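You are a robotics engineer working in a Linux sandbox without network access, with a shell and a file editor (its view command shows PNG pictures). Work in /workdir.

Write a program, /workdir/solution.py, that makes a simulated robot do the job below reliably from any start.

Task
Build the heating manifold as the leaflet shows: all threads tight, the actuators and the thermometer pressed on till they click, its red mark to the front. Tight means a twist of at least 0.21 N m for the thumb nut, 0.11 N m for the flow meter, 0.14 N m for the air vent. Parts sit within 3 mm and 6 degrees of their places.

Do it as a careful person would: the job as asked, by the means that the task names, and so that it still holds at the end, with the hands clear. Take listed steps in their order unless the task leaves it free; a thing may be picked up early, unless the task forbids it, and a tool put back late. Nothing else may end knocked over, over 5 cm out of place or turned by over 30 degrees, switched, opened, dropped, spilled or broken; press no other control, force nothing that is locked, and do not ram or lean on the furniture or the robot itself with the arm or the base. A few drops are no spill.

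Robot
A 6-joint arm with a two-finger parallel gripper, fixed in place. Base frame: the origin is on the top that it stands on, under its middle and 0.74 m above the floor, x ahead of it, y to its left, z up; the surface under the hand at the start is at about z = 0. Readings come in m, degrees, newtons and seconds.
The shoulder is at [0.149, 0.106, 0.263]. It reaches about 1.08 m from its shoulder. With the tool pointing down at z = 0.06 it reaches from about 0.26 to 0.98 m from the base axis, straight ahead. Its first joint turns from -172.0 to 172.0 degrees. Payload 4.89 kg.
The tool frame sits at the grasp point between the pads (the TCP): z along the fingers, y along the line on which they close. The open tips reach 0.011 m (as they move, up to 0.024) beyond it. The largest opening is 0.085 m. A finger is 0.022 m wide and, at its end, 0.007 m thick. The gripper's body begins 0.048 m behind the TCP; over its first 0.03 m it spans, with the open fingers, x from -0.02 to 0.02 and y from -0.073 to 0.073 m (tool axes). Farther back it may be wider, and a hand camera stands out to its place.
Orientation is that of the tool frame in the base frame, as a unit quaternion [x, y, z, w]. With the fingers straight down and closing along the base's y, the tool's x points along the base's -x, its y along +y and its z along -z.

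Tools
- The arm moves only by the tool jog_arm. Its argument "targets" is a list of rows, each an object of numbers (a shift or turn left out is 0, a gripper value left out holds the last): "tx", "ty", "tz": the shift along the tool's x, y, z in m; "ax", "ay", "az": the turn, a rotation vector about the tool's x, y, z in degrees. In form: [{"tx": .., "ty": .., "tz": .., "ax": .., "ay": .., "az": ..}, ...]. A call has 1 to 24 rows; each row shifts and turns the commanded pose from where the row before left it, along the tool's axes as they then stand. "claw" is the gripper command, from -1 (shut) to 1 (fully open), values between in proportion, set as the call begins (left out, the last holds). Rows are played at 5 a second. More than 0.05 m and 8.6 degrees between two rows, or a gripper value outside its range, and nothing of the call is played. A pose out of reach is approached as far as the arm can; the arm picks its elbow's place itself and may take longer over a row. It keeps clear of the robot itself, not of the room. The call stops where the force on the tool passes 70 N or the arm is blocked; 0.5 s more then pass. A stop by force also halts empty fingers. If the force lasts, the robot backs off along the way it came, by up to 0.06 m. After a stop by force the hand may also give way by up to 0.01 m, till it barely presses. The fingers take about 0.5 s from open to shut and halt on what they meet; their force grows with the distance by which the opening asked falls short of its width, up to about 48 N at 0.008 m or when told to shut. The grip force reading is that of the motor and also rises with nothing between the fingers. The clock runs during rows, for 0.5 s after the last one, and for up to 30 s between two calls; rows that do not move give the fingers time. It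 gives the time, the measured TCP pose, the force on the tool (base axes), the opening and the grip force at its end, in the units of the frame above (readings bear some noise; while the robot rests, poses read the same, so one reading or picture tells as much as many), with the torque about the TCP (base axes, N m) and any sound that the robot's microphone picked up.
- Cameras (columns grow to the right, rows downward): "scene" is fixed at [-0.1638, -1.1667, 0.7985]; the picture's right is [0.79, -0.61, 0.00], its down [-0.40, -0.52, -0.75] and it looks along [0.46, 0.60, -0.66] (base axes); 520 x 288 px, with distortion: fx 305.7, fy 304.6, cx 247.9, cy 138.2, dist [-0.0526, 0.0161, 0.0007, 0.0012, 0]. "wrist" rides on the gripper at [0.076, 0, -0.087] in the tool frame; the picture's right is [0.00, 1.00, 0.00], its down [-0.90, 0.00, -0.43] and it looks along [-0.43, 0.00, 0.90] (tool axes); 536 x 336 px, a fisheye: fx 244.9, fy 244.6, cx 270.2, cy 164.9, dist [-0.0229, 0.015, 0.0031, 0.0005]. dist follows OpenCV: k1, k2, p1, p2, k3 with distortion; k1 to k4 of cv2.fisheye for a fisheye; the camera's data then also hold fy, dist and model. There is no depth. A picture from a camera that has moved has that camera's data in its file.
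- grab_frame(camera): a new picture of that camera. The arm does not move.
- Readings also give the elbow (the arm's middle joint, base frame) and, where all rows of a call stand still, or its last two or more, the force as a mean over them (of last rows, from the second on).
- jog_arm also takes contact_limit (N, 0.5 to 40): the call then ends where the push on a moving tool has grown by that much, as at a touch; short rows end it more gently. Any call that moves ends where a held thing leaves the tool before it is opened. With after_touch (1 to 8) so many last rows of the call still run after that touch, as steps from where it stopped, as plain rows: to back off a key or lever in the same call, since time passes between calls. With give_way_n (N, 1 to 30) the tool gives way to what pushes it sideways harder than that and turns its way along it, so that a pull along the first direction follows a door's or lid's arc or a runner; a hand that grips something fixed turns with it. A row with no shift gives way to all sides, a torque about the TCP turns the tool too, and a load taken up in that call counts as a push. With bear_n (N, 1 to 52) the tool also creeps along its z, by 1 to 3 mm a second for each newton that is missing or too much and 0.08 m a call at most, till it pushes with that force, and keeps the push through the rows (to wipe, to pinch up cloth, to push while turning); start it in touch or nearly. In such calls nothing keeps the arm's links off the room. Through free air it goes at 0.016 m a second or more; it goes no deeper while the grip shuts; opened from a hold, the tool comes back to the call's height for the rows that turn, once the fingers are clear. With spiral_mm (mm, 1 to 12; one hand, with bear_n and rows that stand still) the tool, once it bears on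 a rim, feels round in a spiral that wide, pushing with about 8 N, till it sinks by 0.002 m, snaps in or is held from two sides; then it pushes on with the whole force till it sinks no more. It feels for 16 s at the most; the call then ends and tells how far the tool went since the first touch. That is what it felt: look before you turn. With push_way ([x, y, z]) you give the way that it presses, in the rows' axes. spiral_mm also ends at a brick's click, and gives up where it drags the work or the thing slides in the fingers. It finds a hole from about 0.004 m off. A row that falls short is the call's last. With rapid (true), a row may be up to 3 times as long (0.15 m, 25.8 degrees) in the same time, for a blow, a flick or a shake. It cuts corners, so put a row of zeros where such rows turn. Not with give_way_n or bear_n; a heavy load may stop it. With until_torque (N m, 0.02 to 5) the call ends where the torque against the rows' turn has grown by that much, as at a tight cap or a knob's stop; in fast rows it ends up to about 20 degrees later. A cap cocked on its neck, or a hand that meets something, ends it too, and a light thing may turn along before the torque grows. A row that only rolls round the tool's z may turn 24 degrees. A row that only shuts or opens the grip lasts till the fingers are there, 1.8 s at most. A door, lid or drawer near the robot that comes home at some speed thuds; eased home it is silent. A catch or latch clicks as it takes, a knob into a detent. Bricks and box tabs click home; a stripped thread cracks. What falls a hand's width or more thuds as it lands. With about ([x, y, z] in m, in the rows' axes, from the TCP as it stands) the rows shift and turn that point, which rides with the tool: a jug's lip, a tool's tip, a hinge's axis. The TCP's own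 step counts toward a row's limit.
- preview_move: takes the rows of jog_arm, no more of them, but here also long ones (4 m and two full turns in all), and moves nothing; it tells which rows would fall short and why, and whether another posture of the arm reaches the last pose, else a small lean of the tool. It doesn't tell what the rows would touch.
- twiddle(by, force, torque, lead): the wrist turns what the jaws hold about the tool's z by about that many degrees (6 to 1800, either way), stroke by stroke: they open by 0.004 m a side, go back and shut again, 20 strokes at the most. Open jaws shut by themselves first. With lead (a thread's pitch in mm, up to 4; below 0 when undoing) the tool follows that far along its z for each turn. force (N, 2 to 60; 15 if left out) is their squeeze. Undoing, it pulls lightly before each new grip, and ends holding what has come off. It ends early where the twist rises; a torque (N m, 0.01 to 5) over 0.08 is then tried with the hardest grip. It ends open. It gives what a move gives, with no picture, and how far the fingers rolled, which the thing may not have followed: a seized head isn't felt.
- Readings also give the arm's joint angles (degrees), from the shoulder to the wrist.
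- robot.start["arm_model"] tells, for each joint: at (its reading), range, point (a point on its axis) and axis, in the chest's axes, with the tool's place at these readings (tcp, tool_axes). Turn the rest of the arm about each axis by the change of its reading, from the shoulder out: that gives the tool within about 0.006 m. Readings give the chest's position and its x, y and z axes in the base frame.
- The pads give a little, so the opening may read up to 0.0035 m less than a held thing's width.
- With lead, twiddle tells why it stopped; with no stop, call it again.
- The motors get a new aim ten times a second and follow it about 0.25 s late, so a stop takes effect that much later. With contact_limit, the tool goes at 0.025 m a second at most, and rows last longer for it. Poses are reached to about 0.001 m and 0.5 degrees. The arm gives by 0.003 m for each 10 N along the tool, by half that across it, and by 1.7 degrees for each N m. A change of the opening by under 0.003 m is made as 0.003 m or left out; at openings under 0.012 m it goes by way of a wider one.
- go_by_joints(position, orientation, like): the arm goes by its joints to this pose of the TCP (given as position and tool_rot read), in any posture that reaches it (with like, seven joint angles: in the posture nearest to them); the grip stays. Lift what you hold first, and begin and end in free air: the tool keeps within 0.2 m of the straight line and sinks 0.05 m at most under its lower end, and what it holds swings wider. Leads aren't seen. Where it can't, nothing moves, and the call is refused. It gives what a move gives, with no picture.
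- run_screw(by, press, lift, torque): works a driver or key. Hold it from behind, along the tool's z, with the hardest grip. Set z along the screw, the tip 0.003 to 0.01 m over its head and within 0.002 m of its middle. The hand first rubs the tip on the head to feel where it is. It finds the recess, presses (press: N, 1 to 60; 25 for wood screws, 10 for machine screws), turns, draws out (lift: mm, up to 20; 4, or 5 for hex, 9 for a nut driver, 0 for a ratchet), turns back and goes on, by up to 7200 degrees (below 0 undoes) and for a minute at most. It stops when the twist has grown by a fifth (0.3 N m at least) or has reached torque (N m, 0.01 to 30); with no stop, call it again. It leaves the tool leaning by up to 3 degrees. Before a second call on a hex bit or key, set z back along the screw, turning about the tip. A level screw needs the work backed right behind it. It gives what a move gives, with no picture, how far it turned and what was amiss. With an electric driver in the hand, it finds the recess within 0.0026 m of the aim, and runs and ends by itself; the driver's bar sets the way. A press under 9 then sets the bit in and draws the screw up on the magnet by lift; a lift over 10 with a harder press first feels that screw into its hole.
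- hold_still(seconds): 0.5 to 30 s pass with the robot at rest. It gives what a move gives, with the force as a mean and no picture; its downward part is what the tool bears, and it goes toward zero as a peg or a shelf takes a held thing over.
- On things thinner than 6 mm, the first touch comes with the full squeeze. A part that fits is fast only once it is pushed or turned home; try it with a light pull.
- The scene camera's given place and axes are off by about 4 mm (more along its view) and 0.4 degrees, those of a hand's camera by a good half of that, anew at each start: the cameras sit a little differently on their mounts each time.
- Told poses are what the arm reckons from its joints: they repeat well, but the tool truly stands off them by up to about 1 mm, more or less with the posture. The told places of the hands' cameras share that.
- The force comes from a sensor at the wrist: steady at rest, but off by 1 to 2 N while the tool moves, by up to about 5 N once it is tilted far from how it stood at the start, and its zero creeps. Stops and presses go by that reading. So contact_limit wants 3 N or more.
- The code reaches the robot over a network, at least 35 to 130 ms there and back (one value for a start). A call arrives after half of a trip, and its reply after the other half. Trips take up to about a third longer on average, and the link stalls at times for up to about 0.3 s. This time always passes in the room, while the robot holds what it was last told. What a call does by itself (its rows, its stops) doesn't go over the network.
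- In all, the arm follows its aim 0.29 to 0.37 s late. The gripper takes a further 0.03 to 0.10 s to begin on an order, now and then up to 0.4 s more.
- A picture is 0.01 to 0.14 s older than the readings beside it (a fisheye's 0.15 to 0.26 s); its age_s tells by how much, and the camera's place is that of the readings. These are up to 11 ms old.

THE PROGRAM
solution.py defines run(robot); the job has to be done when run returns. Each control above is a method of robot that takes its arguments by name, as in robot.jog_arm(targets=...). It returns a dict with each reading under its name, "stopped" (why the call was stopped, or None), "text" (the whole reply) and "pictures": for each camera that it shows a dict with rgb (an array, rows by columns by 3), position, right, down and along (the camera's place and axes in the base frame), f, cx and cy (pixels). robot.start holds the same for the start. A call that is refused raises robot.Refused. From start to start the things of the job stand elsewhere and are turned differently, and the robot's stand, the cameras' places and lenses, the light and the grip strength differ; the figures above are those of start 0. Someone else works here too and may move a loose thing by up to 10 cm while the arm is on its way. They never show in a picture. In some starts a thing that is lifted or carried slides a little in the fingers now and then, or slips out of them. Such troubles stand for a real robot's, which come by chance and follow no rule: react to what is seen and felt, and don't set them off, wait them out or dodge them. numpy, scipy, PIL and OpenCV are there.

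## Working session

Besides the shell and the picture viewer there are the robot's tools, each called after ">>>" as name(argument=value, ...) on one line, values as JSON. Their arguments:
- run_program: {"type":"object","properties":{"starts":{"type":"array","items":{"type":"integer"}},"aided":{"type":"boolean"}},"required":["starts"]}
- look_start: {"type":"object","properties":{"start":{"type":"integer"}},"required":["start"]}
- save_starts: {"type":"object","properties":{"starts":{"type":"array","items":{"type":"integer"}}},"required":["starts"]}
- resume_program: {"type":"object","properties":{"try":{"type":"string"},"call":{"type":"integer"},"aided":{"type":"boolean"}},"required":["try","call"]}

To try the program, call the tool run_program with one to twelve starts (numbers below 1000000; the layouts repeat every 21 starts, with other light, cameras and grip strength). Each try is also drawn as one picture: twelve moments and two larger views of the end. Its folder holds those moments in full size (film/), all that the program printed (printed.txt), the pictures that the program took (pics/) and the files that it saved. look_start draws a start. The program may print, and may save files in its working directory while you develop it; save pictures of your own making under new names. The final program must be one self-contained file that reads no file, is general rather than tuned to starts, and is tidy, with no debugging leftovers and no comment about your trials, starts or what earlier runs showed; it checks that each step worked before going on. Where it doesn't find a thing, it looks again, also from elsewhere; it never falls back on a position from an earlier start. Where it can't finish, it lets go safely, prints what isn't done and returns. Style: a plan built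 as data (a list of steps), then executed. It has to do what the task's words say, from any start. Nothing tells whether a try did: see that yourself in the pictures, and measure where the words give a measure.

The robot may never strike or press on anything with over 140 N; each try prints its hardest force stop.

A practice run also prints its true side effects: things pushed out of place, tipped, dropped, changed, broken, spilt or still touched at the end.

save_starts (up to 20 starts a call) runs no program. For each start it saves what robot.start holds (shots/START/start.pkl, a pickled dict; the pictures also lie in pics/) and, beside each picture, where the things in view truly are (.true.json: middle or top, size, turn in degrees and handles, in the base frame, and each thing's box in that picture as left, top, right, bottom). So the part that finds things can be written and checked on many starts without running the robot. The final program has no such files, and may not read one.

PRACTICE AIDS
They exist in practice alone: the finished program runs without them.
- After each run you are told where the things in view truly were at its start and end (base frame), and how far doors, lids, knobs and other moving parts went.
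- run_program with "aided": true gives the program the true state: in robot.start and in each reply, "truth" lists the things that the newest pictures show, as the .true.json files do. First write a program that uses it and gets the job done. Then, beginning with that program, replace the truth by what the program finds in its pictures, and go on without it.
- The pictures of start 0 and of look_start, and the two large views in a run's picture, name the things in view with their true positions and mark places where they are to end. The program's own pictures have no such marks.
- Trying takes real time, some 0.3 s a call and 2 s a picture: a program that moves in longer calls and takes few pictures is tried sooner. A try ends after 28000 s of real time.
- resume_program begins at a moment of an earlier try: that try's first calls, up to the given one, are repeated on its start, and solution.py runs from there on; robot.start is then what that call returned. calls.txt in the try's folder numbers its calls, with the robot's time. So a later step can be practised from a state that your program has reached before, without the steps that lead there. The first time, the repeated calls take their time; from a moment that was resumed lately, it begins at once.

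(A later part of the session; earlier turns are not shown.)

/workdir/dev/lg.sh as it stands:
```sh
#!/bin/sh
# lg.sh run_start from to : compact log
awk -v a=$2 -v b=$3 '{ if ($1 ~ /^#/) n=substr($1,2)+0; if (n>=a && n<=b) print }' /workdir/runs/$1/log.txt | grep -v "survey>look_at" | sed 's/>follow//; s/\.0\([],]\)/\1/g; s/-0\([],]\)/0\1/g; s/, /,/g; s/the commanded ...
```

>>> run_program(starts=[0,1,2,4,5,7,9,13], aided=true)

```text
start 0: the program ran to its end; ended at 348 s after 314 calls; force stops 1, the hardest at 108 N; side effects: mf nut0 is still touched; picture: runs/015_start0/film.png
truly, at the start (base frame, m): flow bar middle [0.318, -0.275, 0.052], turned 0.0 degrees; return bar middle [0.318, -0.195, 0.051], turned 0.0 degrees; clamp strap middle [0.237, -0.115, 0.019], turned -90.0 degrees; clamp strap middle [0.382, -0.081, 0.013], turned -64.0 degrees; lock ring middle [0.193, -0.552, 0.023], turned 102.0 degrees; adapter ring middle [0.19, -0.779, 0.018], turned -78.0 degrees; lock ring middle [0.097, -0.58, 0.011], turned -179.0 degrees; adapter ring middle [0.325, -0.863, 0.018], turned -94.0 degrees; lock ring middle [0.363, -0.782, 0.023], turned 124.0 degrees; adapter ring middle [0.436, -0.843, 0.018], turned -141.0 degrees; thumb nut middle [0.501, -0.904, 0.01], turned -91.0 degrees; thumb nut middle [0.487, -0.779, 0.02], turned 124.0 degrees; flow meter middle [0.2, -0.715, 0.05], turned -90.0 degrees; valve actuator middle [0.214, -0.907, 0.038], turned -12.0 degrees; flow meter middle [0.26, -0.715, 0.05], turned -90.0 degrees; valve actuator middle [0.313, -0.928, 0.038], turned -128.0 degrees
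truly, at the end (base frame, m): flow bar middle [0.365, -0.511, 0.058], turned -90.0 degrees; return bar middle [0.275, -0.51, 0.057], turned -90.0 degrees; clamp strap middle [0.32, -0.405, 0.075], turned -90.0 degrees; clamp strap middle [0.32, -0.635, 0.076], turned -90.0 degrees; lock ring middle [0.193, -0.552, 0.023], turned 102.0 degrees; adapter ring middle [0.19, -0.779, 0.018], turned -78.0 degrees; lock ring middle [0.097, -0.58, 0.011], turned -179.0 degrees; adapter ring middle [0.325, -0.863, 0.018], turned -94.0 degrees; lock ring middle [0.363, -0.782, 0.023], turned 124.0 degrees; adapter ring middle [0.436, -0.843, 0.018], turned -141.0 degrees; thumb nut middle [0.492, -0.886, 0.234], turned -91.0 degrees; thumb nut middle [0.32, -0.405, 0.09], turned 71.0 degrees; flow meter middle [0.2, -0.715, 0.05], turned -90.0 degrees; valve actuator middle [0.214, -0.907, 0.038], turned -12.0 degrees; flow meter middle [0.26, -0.715, 0.05], turned -90.0 degrees; valve actuator middle [0.313, -0.928, 0.038], turned -128.0 degrees
[5 #158] thumb nut: there is no clear way
[5 #184] thumb nut: there is no clear way
[5 #210] thumb nut: there is no clear way
[5 #236] thumb nut: there is no clear way
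[5 #262] thumb nut: there is no clear way
[5 #288] thumb nut: there is no clear way
[5 #314] thumb nut: there is no clear way
[5 #314] Not done: thumb nut
[5 #315] cpu 24

start 1: the program ran to its end; ended at 1327 s after 443 calls; force stops 0; side effects: none; picture: runs/015_start1/film.png
truly, at the start (base frame, m): flow bar middle [0.318, -0.225, 0.052], turned 0.0 degrees; return bar middle [0.318, -0.145, 0.051], turned 0.0 degrees; clamp strap middle [0.237, -0.065, 0.019], turned -90.0 degrees; clamp strap middle [0.444, -0.014, 0.013], turned 22.0 degrees; lock ring middle [0.234, -0.725, 0.023], turned -136.0 degrees; adapter ring middle [0.068, -0.704, 0.006], turned -30.0 degrees; lock ring middle [0.126, -0.51, 0.015], turned -56.0 degrees; adapter ring middle [0.48, -0.858, 0.018], turned -86.0 degrees; lock ring middle [0.35, -0.712, 0.023], turned -12.0 degrees; adapter ring middle [0.405, -0.787, 0.018], turned 175.0 degrees; thumb nut middle [0.489, -0.791, 0.02], turned -58.0 degrees; thumb nut middle [0.322, -0.788, 0.02], turned -85.0 degrees; flow meter middle [0.2, -0.665, 0.05], turned -90.0 degrees; valve actuator middle [0.23, -0.87, 0.038], turned -90.0 degrees; flow meter middle [0.26, -0.665, 0.05], turned -90.0 degrees; valve actuator middle [0.32, -0.87, 0.038], turned -90.0 degrees
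truly, at the end (base frame, m): flow bar middle [0.364, -0.461, 0.058], turned -90.0 degrees; return bar middle [0.274, -0.46, 0.056], turned -90.0 degrees; clamp strap middle [0.319, -0.355, 0.075], turned -90.0 degrees; clamp strap middle [0.319, -0.585, 0.075], turned -90.0 degrees; lock ring middle [0.364, -0.445, 0.089], turned -91.0 degrees; adapter ring middle [0.068, -0.704, 0.006], turned -30.0 degrees; lock ring middle [0.363, -0.545, 0.089], turned 165.0 degrees; adapter ring middle [0.48, -0.858, 0.018], turned -86.0 degrees; lock ring middle [0.365, -0.495, 0.089], turned -12.0 degrees; adapter ring middle [0.405, -0.787, 0.018], turned 175.0 degrees; thumb nut middle [0.319, -0.355, 0.09], turned -110.0 degrees; thumb nut middle [0.319, -0.585, 0.09], turned 51.0 degrees; flow meter middle [0.364, -0.445, 0.111], turned 124.0 degrees; valve actuator middle [0.23, -0.87, 0.038], turned -90.0 degrees; flow meter middle [0.364, -0.545, 0.111], turned -30.0 degrees; valve actuator middle [0.32, -0.87, 0.038], turned -90.0 degrees
[2 #72] clamp strap: it slipped out of the fingers
[13 #335] thermometer: there is none that the hand can get at
[13 #353] thermometer: there is none that the hand can get at
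[13 #371] thermometer: there is none that the hand can get at
[13 #389] thermometer: there is none that the hand can get at
[13 #407] thermometer: there is none that the hand can get at
[13 #425] thermometer: there is none that the hand can get at
[13 #443] thermometer: there is none that the hand can get at
[13 #443] Not done: thermometer
[13 #444] cpu 57

start 2: the program ran to its end; ended at 1027 s after 429 calls; force stops 0; side effects: none; picture: runs/015_start2/film.png
truly, at the start (base frame, m): flow bar middle [0.318, -0.175, 0.052], turned 0.0 degrees; return bar middle [0.318, -0.095, 0.051], turned 0.0 degrees; clamp strap middle [0.237, -0.015, 0.019], turned -90.0 degrees; clamp strap middle [0.471, 0.0, 0.013], turned 143.0 degrees; lock ring middle [0.155, -0.587, 0.023], turned 48.0 degrees; adapter ring middle [0.139, -0.748, 0.014], turned -104.0 degrees; lock ring middle [0.118, -0.685, 0.011], turned 163.0 degrees; adapter ring middle [0.34, -0.705, 0.018], turned 167.0 degrees; lock ring middle [0.469, -0.682, 0.023], turned 18.0 degrees; adapter ring middle [0.41, -0.747, 0.018], turned -90.0 degrees; thumb nut middle [0.477, -0.802, 0.02], turned 72.0 degrees; thumb nut middle [0.469, -0.735, 0.02], turned 25.0 degrees; flow meter middle [0.2, -0.615, 0.05], turned -90.0 degrees; valve actuator middle [0.23, -0.82, 0.038], turned -90.0 degrees; flow meter middle [0.26, -0.615, 0.05], turned -90.0 degrees; valve actuator middle [0.32, -0.82, 0.038], turned -90.0 degrees
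truly, at the end (base frame, m): flow bar middle [0.365, -0.41, 0.058], turned -90.0 degrees; return bar middle [0.274, -0.41, 0.056], turned -90.0 degrees; clamp strap middle [0.319, -0.305, 0.075], turned -90.0 degrees; clamp strap middle [0.319, -0.534, 0.075], turned 90.0 degrees; lock ring middle [0.155, -0.587, 0.023], turned 47.0 degrees; adapter ring middle [0.138, -0.748, 0.013], turned -104.0 degrees; lock ring middle [0.118, -0.685, 0.011], turned 163.0 degrees; adapter ring middle [0.34, -0.705, 0.018], turned 167.0 degrees; lock ring middle [0.469, -0.682, 0.023], turned 17.0 degrees; adapter ring middle [0.41, -0.747, 0.018], turned -90.0 degrees; thumb nut middle [0.32, -0.304, 0.09], turned -149.0 degrees; thumb nut middle [0.32, -0.534, 0.09], turned 144.0 degrees; flow meter middle [0.365, -0.494, 0.117], turned 63.0 degrees; valve actuator middle [0.23, -0.82, 0.038], turned -90.0 degrees; flow meter middle [0.365, -0.444, 0.111], turned -11.0 degrees; valve actuator middle [0.32, -0.82, 0.038], turned -90.0 degrees
[8 #222] flow meter: it slipped out of the fingers
[8 #264] flow meter: there is none that the hand can get at
[8 #297] flow meter: there is none that the hand can get at
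[8 #330] flow meter: there is none that the hand can get at
[8 #363] flow meter: there is none that the hand can get at
[8 #396] flow meter: there is none that the hand can get at
[8 #429] flow meter: there is none that the hand can get at
[8 #429] Not done: flow meter
[8 #430] cpu 48

start 4: the program ran to its end; ended at 429 s after 191 calls; force stops 2, the hardest at 70 N; side effects: none; picture: runs/015_start4/film.png
truly, at the start (base frame, m): flow bar middle [0.318, -0.275, 0.052], turned 0.0 degrees; return bar middle [0.318, -0.195, 0.051], turned 0.0 degrees; clamp strap middle [0.237, -0.115, 0.019], turned -90.0 degrees; clamp strap middle [0.431, -0.09, 0.013], turned -130.0 degrees; lock ring middle [0.136, -0.59, 0.017], turned 144.0 degrees; adapter ring middle [0.146, -0.768, 0.017], turned 35.0 degrees; lock ring middle [0.236, -0.848, 0.023], turned -167.0 degrees; adapter ring middle [0.32, -0.847, 0.018], turned -90.0 degrees; lock ring middle [0.307, -0.773, 0.023], turned 97.0 degrees; adapter ring middle [0.448, -0.842, 0.018], turned 131.0 degrees; thumb nut middle [0.386, -0.78, 0.02], turned -90.0 degrees; thumb nut middle [0.501, -0.745, 0.013], turned -74.0 degrees; flow meter middle [0.2, -0.715, 0.05], turned -90.0 degrees; valve actuator middle [0.23, -0.92, 0.038], turned -90.0 degrees; flow meter middle [0.26, -0.715, 0.05], turned -90.0 degrees; valve actuator middle [0.309, -0.925, 0.038], turned 157.0 degrees
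truly, at the end (base frame, m): flow bar middle [0.365, -0.511, 0.058], turned -90.0 degrees; return bar middle [0.274, -0.51, 0.057], turned -90.0 degrees; clamp strap middle [0.319, -0.405, 0.075], turned -90.0 degrees; clamp strap middle [0.32, -0.635, 0.076], turned -90.0 degrees; lock ring middle [0.136, -0.59, 0.017], turned 144.0 degrees; adapter ring middle [0.136, -0.768, 0.013], turned 32.0 degrees; lock ring middle [0.236, -0.848, 0.023], turned -167.0 degrees; adapter ring middle [0.32, -0.847, 0.018], turned -90.0 degrees; lock ring middle [0.307, -0.773, 0.023], turned 97.0 degrees; adapter ring middle [0.448, -0.842, 0.018], turned 131.0 degrees; thumb nut middle [0.32, -0.405, 0.09], turned -105.0 degrees; thumb nut middle [0.501, -0.745, 0.013], turned -75.0 degrees; flow meter middle [0.2, -0.715, 0.05], turned -90.0 degrees; valve actuator middle [0.23, -0.92, 0.038], turned -90.0 degrees; flow meter middle [0.26, -0.715, 0.05], turned -90.0 degrees; valve actuator middle [0.309, -0.925, 0.038], turned 157.0 degrees
[5 #153] thumb nut: there is none that the hand can get at
[5 #159] thumb nut: there is none that the hand can get at
[5 #165] thumb nut: there is none that the hand can get at
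[5 #172] thumb nut: there is none that the hand can get at
[5 #178] thumb nut: there is none that the hand can get at
[5 #184] thumb nut: there is none that the hand can get at
[5 #191] thumb nut: there is none that the hand can get at
[5 #191] Not done: thumb nut
[5 #192] cpu 35

start 5: the program ran to its end; ended at 166 s after 111 calls; force stops 0; side effects: none; picture: runs/015_start5/film.png
truly, at the start (base frame, m): flow bar middle [0.318, -0.225, 0.052], turned 0.0 degrees; return bar middle [0.318, -0.145, 0.051], turned 0.0 degrees; clamp strap middle [0.237, -0.065, 0.019], turned -90.0 degrees; clamp strap middle [0.442, -0.029, 0.013], turned 26.0 degrees; lock ring middle [0.107, -0.552, 0.011], turned 92.0 degrees; adapter ring middle [0.171, -0.743, 0.018], turned 145.0 degrees; lock ring middle [0.192, -0.57, 0.023], turned 13.0 degrees; adapter ring middle [0.376, -0.727, 0.018], turned 128.0 degrees; lock ring middle [0.292, -0.764, 0.023], turned 160.0 degrees; adapter ring middle [0.41, -0.797, 0.018], turned -90.0 degrees; thumb nut middle [0.499, -0.763, 0.013], turned 103.0 degrees; thumb nut middle [0.504, -0.719, 0.012], turned 111.0 degrees; flow meter middle [0.2, -0.665, 0.05], turned -90.0 degrees; valve actuator middle [0.23, -0.87, 0.038], turned -90.0 degrees; flow meter middle [0.26, -0.665, 0.05], turned -90.0 degrees; valve actuator middle [0.306, -0.882, 0.038], turned 134.0 degrees
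truly, at the end (base frame, m): flow bar middle [0.318, -0.225, 0.052], turned 0.0 degrees; return bar middle [0.318, -0.145, 0.051], turned 0.0 degrees; clamp strap middle [0.237, -0.065, 0.019], turned -90.0 degrees; clamp strap middle [0.442, -0.029, 0.013], turned 26.0 degrees; lock ring middle [0.107, -0.552, 0.011], turned 92.0 degrees; adapter ring middle [0.171, -0.743, 0.018], turned 145.0 degrees; lock ring middle [0.192, -0.57, 0.023], turned 13.0 degrees; adapter ring middle [0.376, -0.727, 0.018], turned 128.0 degrees; lock ring middle [0.292, -0.764, 0.023], turned 160.0 degrees; adapter ring middle [0.41, -0.797, 0.018], turned -90.0 degrees; thumb nut middle [0.499, -0.763, 0.013], turned 103.0 degrees; thumb nut middle [0.504, -0.719, 0.012], turned 111.0 degrees; flow meter middle [0.2, -0.665, 0.05], turned -90.0 degrees; valve actuator middle [0.23, -0.87, 0.038], turned -90.0 degrees; flow meter middle [0.26, -0.665, 0.05], turned -90.0 degrees; valve actuator middle [0.306, -0.882, 0.038], turned 134.0 degrees
[0 #57] flow bar: it isn't where it was
[0 #66] flow bar: it isn't where it was
[0 #75] flow bar: it isn't where it was
[0 #84] flow bar: it isn't where it was
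[0 #93] flow bar: it isn't where it was
[0 #102] flow bar: it isn't where it was
[0 #111] flow bar: it isn't where it was
[0 #111] Not done: flow bar
[0 #112] cpu 59

start 7: the program ran to its end; ended at 1450 s after 560 calls; force stops 0; side effects: none; picture: runs/015_start7/film.png
truly, at the start (base frame, m): flow bar middle [0.318, -0.275, 0.052], turned 0.0 degrees; return bar middle [0.318, -0.195, 0.051], turned 0.0 degrees; clamp strap middle [0.237, -0.115, 0.019], turned -90.0 degrees; clamp strap middle [0.447, -0.094, 0.013], turned -129.0 degrees; lock ring middle [0.095, -0.715, 0.011], turned 164.0 degrees; adapter ring middle [0.216, -0.867, 0.018], turned -75.0 degrees; lock ring middle [0.128, -0.891, 0.011], turned -129.0 degrees; adapter ring middle [0.351, -0.841, 0.018], turned -61.0 degrees; lock ring middle [0.324, -0.763, 0.023], turned 86.0 degrees; adapter ring middle [0.442, -0.857, 0.018], turned 121.0 degrees; thumb nut middle [0.386, -0.78, 0.02], turned -90.0 degrees; thumb nut middle [0.448, -0.78, 0.02], turned -90.0 degrees; flow meter middle [0.2, -0.715, 0.05], turned -90.0 degrees; valve actuator middle [0.218, -0.937, 0.038], turned -62.0 degrees; flow meter middle [0.26, -0.715, 0.05], turned -90.0 degrees; valve actuator middle [0.306, -0.918, 0.038], turned -177.0 degrees
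truly, at the end (base frame, m): flow bar middle [0.363, -0.508, 0.058], turned -90.0 degrees; return bar middle [0.273, -0.508, 0.056], turned -90.0 degrees; clamp strap middle [0.318, -0.403, 0.075], turned -90.0 degrees; clamp strap middle [0.318, -0.632, 0.075], turned -90.0 degrees; lock ring middle [0.364, -0.492, 0.089], turned -151.0 degrees; lock ring middle [0.363, -0.541, 0.089], turned -96.0 degrees; lock ring middle [0.364, -0.592, 0.089], turned 86.0 degrees; thumb nut middle [0.319, -0.632, 0.09], turned -62.0 degrees; thumb nut middle [0.318, -0.402, 0.09], turned -135.0 degrees; flow meter middle [0.363, -0.542, 0.111], turned 62.0 degrees; valve actuator middle [0.274, -0.492, 0.107], turned -63.0 degrees; flow meter middle [0.364, -0.592, 0.111], turned 62.0 degrees; valve actuator middle [0.273, -0.542, 0.107], turned 177.0 degrees; flow meter middle [0.363, -0.492, 0.111], turned 108.0 degrees; valve actuator middle [0.273, -0.592, 0.107], turned -76.0 degrees; air vent middle [0.274, -0.442, 0.109], turned 22.0 degrees
[3 #117] clamp strap: it isn't where it was
[12 #309] air vent: it doesn't go in
[12 #320] air vent: it doesn't go in
[12 #329] air vent: it doesn't go in
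[13 #377] thermometer: there is none that the hand can get at
[19 #561] cpu 35

start 9: the program ran to its end; ended at 174 s after 120 calls; force stops 0; side effects: none; picture: runs/015_start9/film.png
truly, at the start (base frame, m): flow bar middle [0.419, 0.03, 0.052], turned 45.0 degrees; return bar middle [0.362, 0.087, 0.051], turned 45.0 degrees; clamp strap middle [0.378, -0.192, 0.013], turned 99.0 degrees; clamp strap middle [0.329, 0.209, 0.013], turned -153.0 degrees; lock ring middle [0.549, -0.329, 0.023], turned 82.0 degrees; adapter ring middle [0.73, -0.506, 0.018], turned -29.0 degrees; lock ring middle [0.615, -0.437, 0.011], turned 24.0 degrees; adapter ring middle [0.773, -0.35, 0.018], turned -58.0 degrees; lock ring middle [1.039, -0.326, 0.015], turned 88.0 degrees; adapter ring middle [0.919, -0.235, 0.018], turned -151.0 degrees; thumb nut middle [0.825, -0.295, 0.02], turned 129.0 degrees; thumb nut middle [0.875, -0.202, 0.02], turned -135.0 degrees; flow meter middle [0.647, -0.364, 0.05], turned -45.0 degrees; valve actuator middle [0.813, -0.488, 0.038], turned -45.0 degrees; flow meter middle [0.689, -0.322, 0.05], turned -45.0 degrees; valve actuator middle [0.877, -0.424, 0.038], turned -45.0 degrees
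truly, at the end (base frame, m): flow bar middle [0.419, 0.03, 0.052], turned 45.0 degrees; return bar middle [0.362, 0.087, 0.051], turned 45.0 degrees; clamp strap middle [0.378, -0.192, 0.013], turned 99.0 degrees; clamp strap middle [0.329, 0.209, 0.013], turned -153.0 degrees; lock ring middle [0.549, -0.329, 0.023], turned 82.0 degrees; adapter ring middle [0.73, -0.506, 0.018], turned -29.0 degrees; lock ring middle [0.615, -0.437, 0.011], turned 24.0 degrees; adapter ring middle [0.773, -0.35, 0.018], turned -58.0 degrees; lock ring middle [1.039, -0.326, 0.015], turned 88.0 degrees; adapter ring middle [0.919, -0.235, 0.018], turned -151.0 degrees; thumb nut middle [0.825, -0.295, 0.02], turned 129.0 degrees; thumb nut middle [0.875, -0.202, 0.02], turned -135.0 degrees; flow meter middle [0.647, -0.364, 0.05], turned -45.0 degrees; valve actuator middle [0.813, -0.488, 0.038], turned -45.0 degrees; flow meter middle [0.689, -0.322, 0.05], turned -45.0 degrees; valve actuator middle [0.877, -0.424, 0.038], turned -45.0 degrees
[0 #39] flow bar: it isn't where it was
[0 #49] flow bar: it isn't where it was
[0 #73] flow bar: it isn't where it was
[0 #87] flow bar: it isn't where it was
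[0 #101] flow bar: it isn't where it was
[0 #111] flow bar: it isn't where it was
[0 #120] flow bar: it isn't where it was
[0 #120] Not done: flow bar
[0 #121] cpu 39

start 13: the program ran to its end; ended at 1331 s after 431 calls; force stops 0; side effects: none; picture: runs/015_start13/film.png
truly, at the start (base frame, m): flow bar middle [0.318, -0.275, 0.052], turned 0.0 degrees; return bar middle [0.318, -0.195, 0.051], turned 0.0 degrees; clamp strap middle [0.099, -0.357, 0.013], turned -114.0 degrees; clamp strap middle [0.286, -0.064, 0.013], turned -78.0 degrees; lock ring middle [0.134, -0.698, 0.011], turned -141.0 degrees; adapter ring middle [0.176, -0.573, 0.018], turned 126.0 degrees; lock ring middle [0.166, -0.447, 0.023], turned 123.0 degrees; adapter ring middle [0.483, -0.851, 0.018], turned -79.0 degrees; lock ring middle [0.409, -0.846, 0.023], turned -179.0 degrees; adapter ring middle [0.302, -0.853, 0.018], turned -49.0 degrees; thumb nut middle [0.386, -0.78, 0.02], turned -90.0 degrees; thumb nut middle [0.474, -0.772, 0.02], turned 15.0 degrees; flow meter middle [0.2, -0.715, 0.05], turned -90.0 degrees; valve actuator middle [0.226, -0.93, 0.038], turned -30.0 degrees; flow meter middle [0.26, -0.715, 0.05], turned -90.0 degrees; valve actuator middle [0.32, -0.92, 0.038], turned -90.0 degrees
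truly, at the end (base frame, m): flow bar middle [0.364, -0.508, 0.058], turned -90.0 degrees; return bar middle [0.274, -0.508, 0.056], turned -90.0 degrees; clamp strap middle [0.319, -0.632, 0.075], turned -90.0 degrees; clamp strap middle [0.32, -0.402, 0.075], turned -91.0 degrees; lock ring middle [0.365, -0.542, 0.089], turned -96.0 degrees; adapter ring middle [0.176, -0.573, 0.018], turned 126.0 degrees; lock ring middle [0.365, -0.493, 0.089], turned 167.0 degrees; adapter ring middle [0.483, -0.851, 0.018], turned -79.0 degrees; lock ring middle [0.365, -0.592, 0.089], turned -104.0 degrees; adapter ring middle [0.302, -0.853, 0.018], turned -49.0 degrees; thumb nut middle [0.32, -0.403, 0.09], turned -108.0 degrees; thumb nut middle [0.319, -0.633, 0.09], turned 148.0 degrees; flow meter middle [0.364, -0.493, 0.111], turned 76.0 degrees; valve actuator middle [0.226, -0.93, 0.038], turned -30.0 degrees; flow meter middle [0.364, -0.593, 0.111], turned 61.0 degrees; valve actuator middle [0.32, -0.92, 0.038], turned -90.0 degrees
[13 #323] thermometer: there is none that the hand can get at
[13 #341] thermometer: there is none that the hand can get at
[13 #359] thermometer: there is none that the hand can get at
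[13 #377] thermometer: there is none that the hand can get at
[13 #395] thermometer: there is none that the hand can get at
[13 #413] thermometer: there is none that the hand can get at
[13 #431] thermometer: there is none that the hand can get at
[13 #431] Not done: thermometer
[13 #432] cpu 52
```

```bash
cd /workdir; dev/lg.sh 015_start0 122 136 220; grep -n "passed its limit" runs/015_*/log.txt | cut -c1-260; echo; dev/lg.sh 015_start4 143 160; echo;  dev/lg.sh 015_start5 14 58 330 | grep -v "look_at"; echo; dev/lg.sh 015_start9 14 50 300| grep -v "look_at"
```

```text
 #122 t319 fetch>approach>look_at>travel [155.7,-360.1,78.6] r49 l30 F [1,0,-1] w0.0/39 
 #123 look 27 fetch>approach>look_at
  refresh thumb nut 0.85 [181,-384,11] true-est [-0.2,0.5,-0.5] tilt 16/18
 #125 t323 fetch>approach>travel [169.7,-353.6,71.6] r154 l32 F [1,0,-1] w43.2/0 
 #126 look 28 fetch>approach
  refresh thumb nut 0.86 [181,-384,12] true-est [-0.5,0.4,-1.7] tilt 14/18
 #127 t325 fetch>approach [175.5,-359.8,75.8] r155 l23 F [1,0,-1] w43.2/0 
 #128 t327 fetch>take>advance>feel_to [180.2,-370.7,50.7] r155 l24 F [1,0,0] w43.2/0 
 #129 t329 fetch>take>advance>feel_to [182.2,-376.5,36.7] r155 l24 F [1,-1,-1] w43.2/0 
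 #130 t331 fetch>take>claw [182.3,-376.5,36.9] r155 l24 F [1,0,-1] w29.6/39 
 #131 t332 fetch>take [181.8,-377,57.2] r155 l24 F [1,0,-2] w29.6/39 
  took lean 30 cost 30 in hand [-8.6,0,32.8]
  PREVIEW refuses
  PREVIEW refuses
  PREVIEW refuses
  PREVIEW refuses
  PREVIEW refuses
  PREVIEW refuses
  PREVIEW refuses
  PREVIEW refuses
  PREVIEW refuses
  PREVIEW refuses
  PREVIEW refuses
  PREVIEW refuses
  PREVIEW refuses
  PREVIEW refuses
  PREVIEW refuses
  PREVIEW refuses
  PREVIEW refuses
  PREVIEW refuses
  PREVIEW refuses
  PREVIEW refuses
  PREVIEW refuses
  PREVIEW refuses
  PREVIEW refuses
  PREVIEW refuses
  PREVIEW refuses
  PREVIEW refuses
SAYS thumb nut: there is no clear way
  PREVIEW refuses
  PREVIEW refuses
  PREVIEW refuses
  PREVIEW refuses
  PREVIEW refuses
  PREVIEW refuses
  PREVIEW refuses
  PREVIEW refuses
  PREVIEW refuses
  PREVIEW refuses
  PREVIEW refuses
  PREVIEW refuses
  PREVIEW refuses
  PREVIEW refuses
  PREVIEW refuses
  PREVIEW refuses
  PREVIEW refuses
  PREVIEW refuses
  PREVIEW refuses
  PREVIEW refuses
  PREVIEW refuses
  PREVIEW refuses
  PREVIEW refuses
  PREVIEW refuses
  PREVIEW refuses
  PREVIEW refuses
SAYS thumb nut: there is no clear way
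  PREVIEW refuses
  PREVIEW refuses
  PREVIEW refuses
  PREVIEW refuses
  PREVIEW refuses
  PREVIEW refuses
  PREVIEW refuses
  PREVIEW refuses
  PREVIEW refuses
  PREVIEW refuses
  PREVIEW refuses
  PREVIEW refuses
  PREVIEW refuses
  PREVIEW refuses
  PREVIEW refuses
  PREVIEW refuses
  PREVIEW refuses
  PREVIEW refuses
  PREVIEW refuses
  PREVIEW refuses
  PREVIEW refuses
  PREVIEW refuses
  PREVIEW refuses
  PREVIEW refuses
  PREVIEW refuses
  PREVIEW refuses
SAYS thumb nut: there is no clear way
  PREVIEW refuses
  PREVIEW refuses
  PREVIEW refuses
  PREVIEW refuses
  PREVIEW refuses
  PREVIEW refuses
  PREVIEW refuses
  PREVIEW refuses
  PREVIEW refuses
  PREVIEW refuses
  PREVIEW refuses
  PREVIEW refuses
  PREVIEW refuses
  PREVIEW refuses
  PREVIEW refuses
  PREVIEW refuses
  PREVIEW refuses
  PREVIEW refuses
  PREVIEW refuses
  PREVIEW refuses
  PREVIEW refuses
  PREVIEW refuses
  PREVIEW refuses
  PREVIEW refuses
  PREVIEW refuses
  PREVIEW refuses
SAYS thumb nut: there is no clear way
  PREVIEW refuses
  PREVIEW refuses
  PREVIEW refuses
  PREVIEW refuses
  PREVIEW refuses
  PREVIEW refuses
  PREVIEW refuses
  PREVIEW refuses
  PREVIEW refuses
  PREVIEW refuses
  PREVIEW refuses
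  PREVIEW refuses
  PREVIEW refuses
  PREVIEW refuses
  PREVIEW refuses
  PREVIEW refuses
  PREVIEW refuses
  PREVIEW refuses
  PREVIEW refuses
  PREVIEW refuses
  PREVIEW refuses
  PREVIEW refuses
  PREVIEW refuses
  PREVIEW refuses
  PREVIEW refuses
  PREVIEW refuses
SAYS thumb nut: there is no clear way
  PREVIEW refuses
  PREVIEW refuses
  PREVIEW refuses
  PREVIEW refuses
  PREVIEW refuses
  PREVIEW refuses
  PREVIEW refuses
  PREVIEW refuses
  PREVIEW refuses
  PREVIEW refuses
  PREVIEW refuses
  PREVIEW refuses
  PREVIEW refuses
  PREVIEW refuses
  PREVIEW refuses
  PREVIEW refuses
  PREVIEW refuses
  PREVIEW refuses
  PREVIEW refuses
  PREVIEW refuses
  PREVIEW refuses
  PREVIEW refuses
  PREVIEW refuses
  PREVIEW refuses
  PREVIEW refuses
  PREVIEW refuses
SAYS thumb nut: there is no clear way
  PREVIEW refuses
  PREVIEW refuses
  PREVIEW refuses
  PREVIEW refuses
  PREVIEW refuses
  PREVIEW refuses
  PREVIEW refuses
  PREVIEW refuses
  PREVIEW refuses
  PREVIEW refuses
  PREVIEW refuses
  PREVIEW refuses
  PREVIEW refuses
  PREVIEW refuses
  PREVIEW refuses
  PREVIEW refuses
  PREVIEW refuses
  PREVIEW refuses
  PREVIEW refuses
  PREVIEW refuses
  PREVIEW refuses
  PREVIEW refuses
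  PREVIEW refuses
  PREVIEW refuses
  PREVIEW refuses
  PREVIEW refuses
SAYS thumb nut: there is no clear way
SAYS Not done: thumb nut
runs/015_start0/log.txt:98: #87 t127 fetch>take>claw [63.4, 441.4, 37.7] r-57 l8 F [-1.0, 5.0, 9.0] w24.0/48 stopped in row 2: the force on the tool passed its limit at 108 N (the readings are from after the stop); the commanded pose is now the measured one
runs/015_start4/log.txt:92: #85 t131 fetch>take>claw [-66.1, 406.4, 39.2] r-47 l20 F [0.0, 0.0, 5.0] w24.1/34 stopped in row 2: the force on the tool passed its limit at 70 N (the readings are from after the stop); the commanded pose is now the measured one
runs/015_start4/log.txt:121: #110 t162 fetch>take>claw [110.2, 431.6, 38.2] r7 l6 F [-0.0, 1.0, 5.0] w24.1/32 stopped in row 2: the force on the tool passed its limit at 70 N (the readings are from after the stop); the commanded pose is now the measured one

 #143 t353 screw>withdraw [0.2,115,160.8] r97 l1 F [0,0,0] w38.9/0 
 #144 look 28 confirm
  confirm true-est [-0.5,0.6,-0.4] tilt 0/0
STEP 5 thumb nut cpu 20
 #146 t359 fetch>approach>travel [159.6,-193.8,102.2] r-83 l7 F [0,0,0] w43.6/0 
 #147 t361 fetch>approach>travel [179.5,-233.1,80.8] r-105 l8 F [0,0,1] w43.6/0 
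 #148 look 29 fetch>approach
  refresh thumb nut 0.78 [180,-226,15] true-est [0.3,0.8,-2] tilt 65/66
 #150 t368 fetch>approach>look_at>travel [170.4,-225.7,120] r70 l2 F [0,0,-1] w0.0/31 
 #151 t370 fetch>approach>look_at>travel [167.1,-223.3,90.3] r126 l0 F [0,0,0] w0.0/31 
 #152 look 30 fetch>approach>look_at
  refresh thumb nut 0.85 [181,-225,14] true-est [-0.1,0,-0.6] tilt 66/66
SAYS thumb nut: there is none that the hand can get at
 #154 t373 fetch>approach>look_at>travel [167.8,-222.6,89.5] r126 l0 F [0,0,0] w0.0/32 
 #155 look 31 fetch>approach>look_at
  refresh thumb nut 0.88 [181,-225,14] true-est [0.1,0,-1] tilt 67/66
 #157 t378 fetch>approach>look_at>travel [178.7,-239,89.3] r26 l0 F [0,-1,0] w0.0/31 
 #158 look 32 fetch>approach>look_at
  refresh thumb nut 0.89 [181,-225,14] true-est [0,0,-0.7] tilt 67/66
SAYS thumb nut: there is none that the hand can get at
 #160 t381 fetch>approach>look_at>travel [178.7,-239,89.5] r26 l0 F [0,0,0] w0.0/32 

 #14 look 5 find_kit
  kit [320.5,-470.6,-0.1] -0.01 mount [1.7,0,-2.2] [-0.11,0.12,0.03]
  search 9 missing ['clamp strap','flow meter','adapter ring','valve actuator'] return 0.64 [7,325,61] t0 | flow b 0.56 [7,245,61] t0 | clamp  0.74 [-83,405,16] t3 | lock r 0.78 [-214,-83,11] t0 | lock r 0.77 [-129,-101,23] t0 | lock r 0.75 [-29,-294,23] t0 | adapte 0.73 [90,-327,18] t0 | thumb  0.69 [183,-248,13] t43 | valve  0
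  search 15 missing ['clamp strap','flow meter','adapter ring','valve actuator'] return 0.64 [7,325,61] t0 | flow b 0.56 [7,245,61] t0 | clamp  0.74 [-83,405,16] t3 | lock r 0.78 [-214,-83,11] t0 | lock r 0.77 [-129,-101,23] t0 | lock r 0.75 [-29,-294,23] t0 | adapte 0.73 [90,-327,18] t0 | thumb  0.69 [183,-248,13] t43 | valve  
STEP 0 flow bar cpu 43
 #49 t101 fetch>approach>travel [5.9,244.3,116.5] r-63 l0 F [0,0,0] w50.4/0 
 #50 look 17 fetch>approach
  refresh flow bar 0.45 [7,245,61] true-est [0.7,0.5,0.1] tilt 0/0
  search 2 missing [] flow b 0.63 [7,245,61] t0
SAYS flow bar: it isn't where it was
 #58 t111 fetch>approach>travel [6.7,244,116.8] r-63 l0 F [0,0,1] w49.9/0 

 #14 look 5 find_kit
  kit [594.8,-141.5,0] 44.37 mount [-0.5,-1,-1.4] [0.19,0.25,0.13]
  search 9 missing [] flow b 0.63 [4,245,61] t0 | return 0.59 [2,325,61] t0 | clamp  0.89 [-189,114,13] t5 | clamp  0.84 [55,436,12] t11 | valve  0.79 [93,-399,37] t0 | thumb  0.78 [57,-271,20] t0 | adapte 0.78 [-18,-274,18] t0 | valve  0.76 [4,-399,37] t0 | flow m 0.76 [-58,-196,50] t0 | valve  0.7
STEP 0 flow bar cpu 19
 #31 t54 fetch>approach>travel [3.8,244.5,115.5] r-61 l0 F [0,0,0] w50.5/0 
 #32 look 11 fetch>approach
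  refresh flow bar 0.51 [4,245,61] true-est [-0.2,0.8,0.1] tilt 0/0
  search 2 missing [] flow b 0.61 [6,247,61] t0
SAYS flow bar: it isn't where it was
 #40 t67 fetch>approach>travel [2.6,238.8,132] r56 l0 F [0,0,0] w49.9/0 
 #41 t70 fetch>approach>travel [5.1,246.5,115.1] r119 l0 F [0,0,1] w49.9/0 
 #42 look 14 fetch>approach
  refresh flow bar 0.38 [6,247,61] true-est [-0.3,-1.6,0.1] tilt 0/0
  search 2 missing ['flow bar'] 
SAYS flow bar: it isn't where it was
```

```bash
cd /workdir; ls; wc -l src/*.py; cat dev/mk.sh; cat dev/dbg.py; cat dev/lg.sh
```

```text
__pycache__
dev
pics
runs
shots
solution.py
src
start0
v
   11 src/00_head.py
  237 src/10_geometry.py
  108 src/20_models.py
   24 src/25_plan.py
  322 src/30_vision.py
  174 src/35_bench.py
  167 src/40_arm.py
  177 src/50_planning.py
  302 src/60_job.py
 1522 total
#!/bin/sh
cd /workdir; for f in src/*.py "$@"; do cat $f; printf '\n\n'; done > solution.py
import pickle,time,sys,traceback
PATIENCE=2000
_LOG=open('log.txt','w'); _VIEWS=[]; _S={'calls':0,'job':None,'truth':[]}
_SKIP=('clock','position','tool_rot','force','moment','opening','grip_force','joint angles','elbow','joints allow','chest','mean force')
def log(*a): print(*a,file=_LOG,flush=True)
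def _r(v,n=1): return np.round(np.asarray(v,float),n).tolist()
def _kit(p): return apply(inverse(_S['job'].bench.kit),p) if _S['job'] and _S['job'].bench else p
def _who(): return '>'.join(f.name for f in traceback.extract_stack() if f.filename.endswith('solution.py') and f.name in _NAMES)
_NAMES={k for c in (Job,Arm) for k in vars(c)}-{'do','attempt','_note','jog','__init__'}
_note0=Arm._note
def _n(self,reply):
    _note0(self,reply); _S['calls']+=1
    if _S['calls']>2500: raise SystemError('too many calls')
    t=' ; '.join(l for l in reply['text'].split('\n') if not l.startswith(_SKIP+('stops so far',))).replace("the force on the tool changed by as much as was asked; the commanded pose now lies on the row's line, as far along as the tool got",'touch')
    log(' #%d t%.0f'%(_S['calls']-1,reply['clock']),_who(),_r(_kit(self.T[:3,3])),'r%.0f l%.0f'%(roll_of(self.T),angle_between(self.T[:3,2],-Z)),'F',_r(self.force,0),'w%.1f/%.0f'%(self.opening,self.squeeze),t)
    return reply
Arm._note=_n
_cf=Arm.can_follow
def _c(self,poses):
    _S['calls']+=1; ok=_cf(self,poses)
    if not ok: log('  PREVIEW refuses')
    return ok
Arm.can_follow=_c
def _l(self):
    r=self.robot.grab_frame(camera='wrist'); _S['calls']+=1; _S['truth']=r.get('truth',[]); j=_S['job']; p=dict(r['pictures']['wrist']); p['rgb']=None
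    _VIEWS.append(dict(who=_who(),call=_S['calls']-1,pic=p,tool=self.T,opening=self.opening,mount=self.mount,truth=_S['truth'],step=_S.get('step'),
        kit=j.bench and j.bench.kit,plate=j.bench and j.bench.plate.T,things=j.bench and [(t.kind.name,t.T,t.fitted,t is j.held) for t in j.bench.things],in_hand=j.in_hand if j.held else None))
    log(' #%d look %d'%(_S['calls']-1,len(_VIEWS)-1),_who())
    return View(r['pictures']['wrist'],self.mount,self.T,self.opening)
Arm.look=_l
def _true(kind,T):
    mid=apply(T,(10,0,16.9) if kind in BARS else kind.middle); c=[t for t in _S['truth'] if t['name']==kind.name]
    if not c: return 'no truth'
    t=min(c,key=lambda t:np.linalg.norm(np.array(t['centre'])*1000-mid))
    return 'true-est %s tilt %.0f/%s'%(_r(np.array(t['centre'])*1000-mid),angle_between(T[:3,2],Z),t['tilt'])
def _after(cls,name,f):
    old=getattr(cls,name)
    def new(self,*a,**k):
        out=old(self,*a,**k); f(self,out,*a,**k); return out
    setattr(cls,name,new)
_after(Job,'__init__',lambda s,o,*a:_S.update(job=s))
_after(Bench,'refresh',lambda s,o,th,v:log('  refresh',th.kind.name,'%.2f'%getattr(th,'score',0),_r(_kit(th.middle),0),_true(th.kind,th.T)))
_after(Bench,'search',lambda s,o,v,w,*a,**k:log('  search',len(v),'missing',[k.name for k in s.missing(w)],' | '.join('%s %.2f %s t%.0f'%(t.kind.name[:6],getattr(t,'score',0),_r(_kit(t.middle),0),t.tilt) for t in s.things if t.kind in w and not t.fitted)))
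_after(Job,'find_kit',lambda s,o:log('  kit',_r(s.bench.kit[:3,3]),'%.2f'%heading(s.bench.kit[:3,0]),'mount',_r(s.arm.mount[:3,3]),_r(turn_of(s.arm.mount[:3,:3]),2)))
_after(Job,'take',lambda s,o,th,g:log('  took lean',g.grip.lean,'cost',g.grip.cost,'in hand',_r(s.in_hand[:3,3])))
_after(Job,'check_hold',lambda s,o,v:log('  hold',_r(s.in_hand[:3,3]),'lean %.1f'%angle_between(s.in_hand[:3,2],-Z),_true(s.held.kind,v.tool@s.in_hand)))
_after(Job,'check_host',lambda s,o,st,v:(lambda h:log('  host',_r(_kit(h.T[:3,3]),2),'%.2f'%wrap(heading(h.T[:3,0])-heading(s.bench.kit[:3,0])),_true(h.kind,h.T)))(s.host(st)))
_after(Job,'confirm',lambda s,o,st,th:log('  confirm',_true(th.kind,th.T)))
_do=Job.do
def _d(self,step):
    _S['step']=[k for k,s in enumerate(PLAN) if s is step][0]; log('STEP',_S['step'],step.kind.name,'cpu %.0f'%time.process_time()); return _do(self,step)
Job.do=_d
_print=print
def print(*a,**k):
    if 'file' not in k: _print('SAYS',*a,file=_LOG,flush=True); a=('[%s #%d]'%(_S.get('step'),_S['calls']),)+a
    _print(*a,**k)
_run=run
def run(robot):
    try: _run(robot)
    finally:
        pickle.dump(_VIEWS,open('views.pkl','wb')); print('cpu %.0f'%time.process_time())
#!/bin/sh
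# lg.sh run_start from to : compact log
awk -v a=$2 -v b=$3 '{ if ($1 ~ /^#/) n=substr($1,2)+0; if (n>=a && n<=b) print }' /workdir/runs/$1/log.txt | grep -v "survey>look_at" | sed 's/>follow//; s/\.0\([],]\)/\1/g; s/-0\([],]\)/0\1/g; s/, /,/g; s/the commanded pose is now the measured one//' | cut -c1-${4:-200}
```

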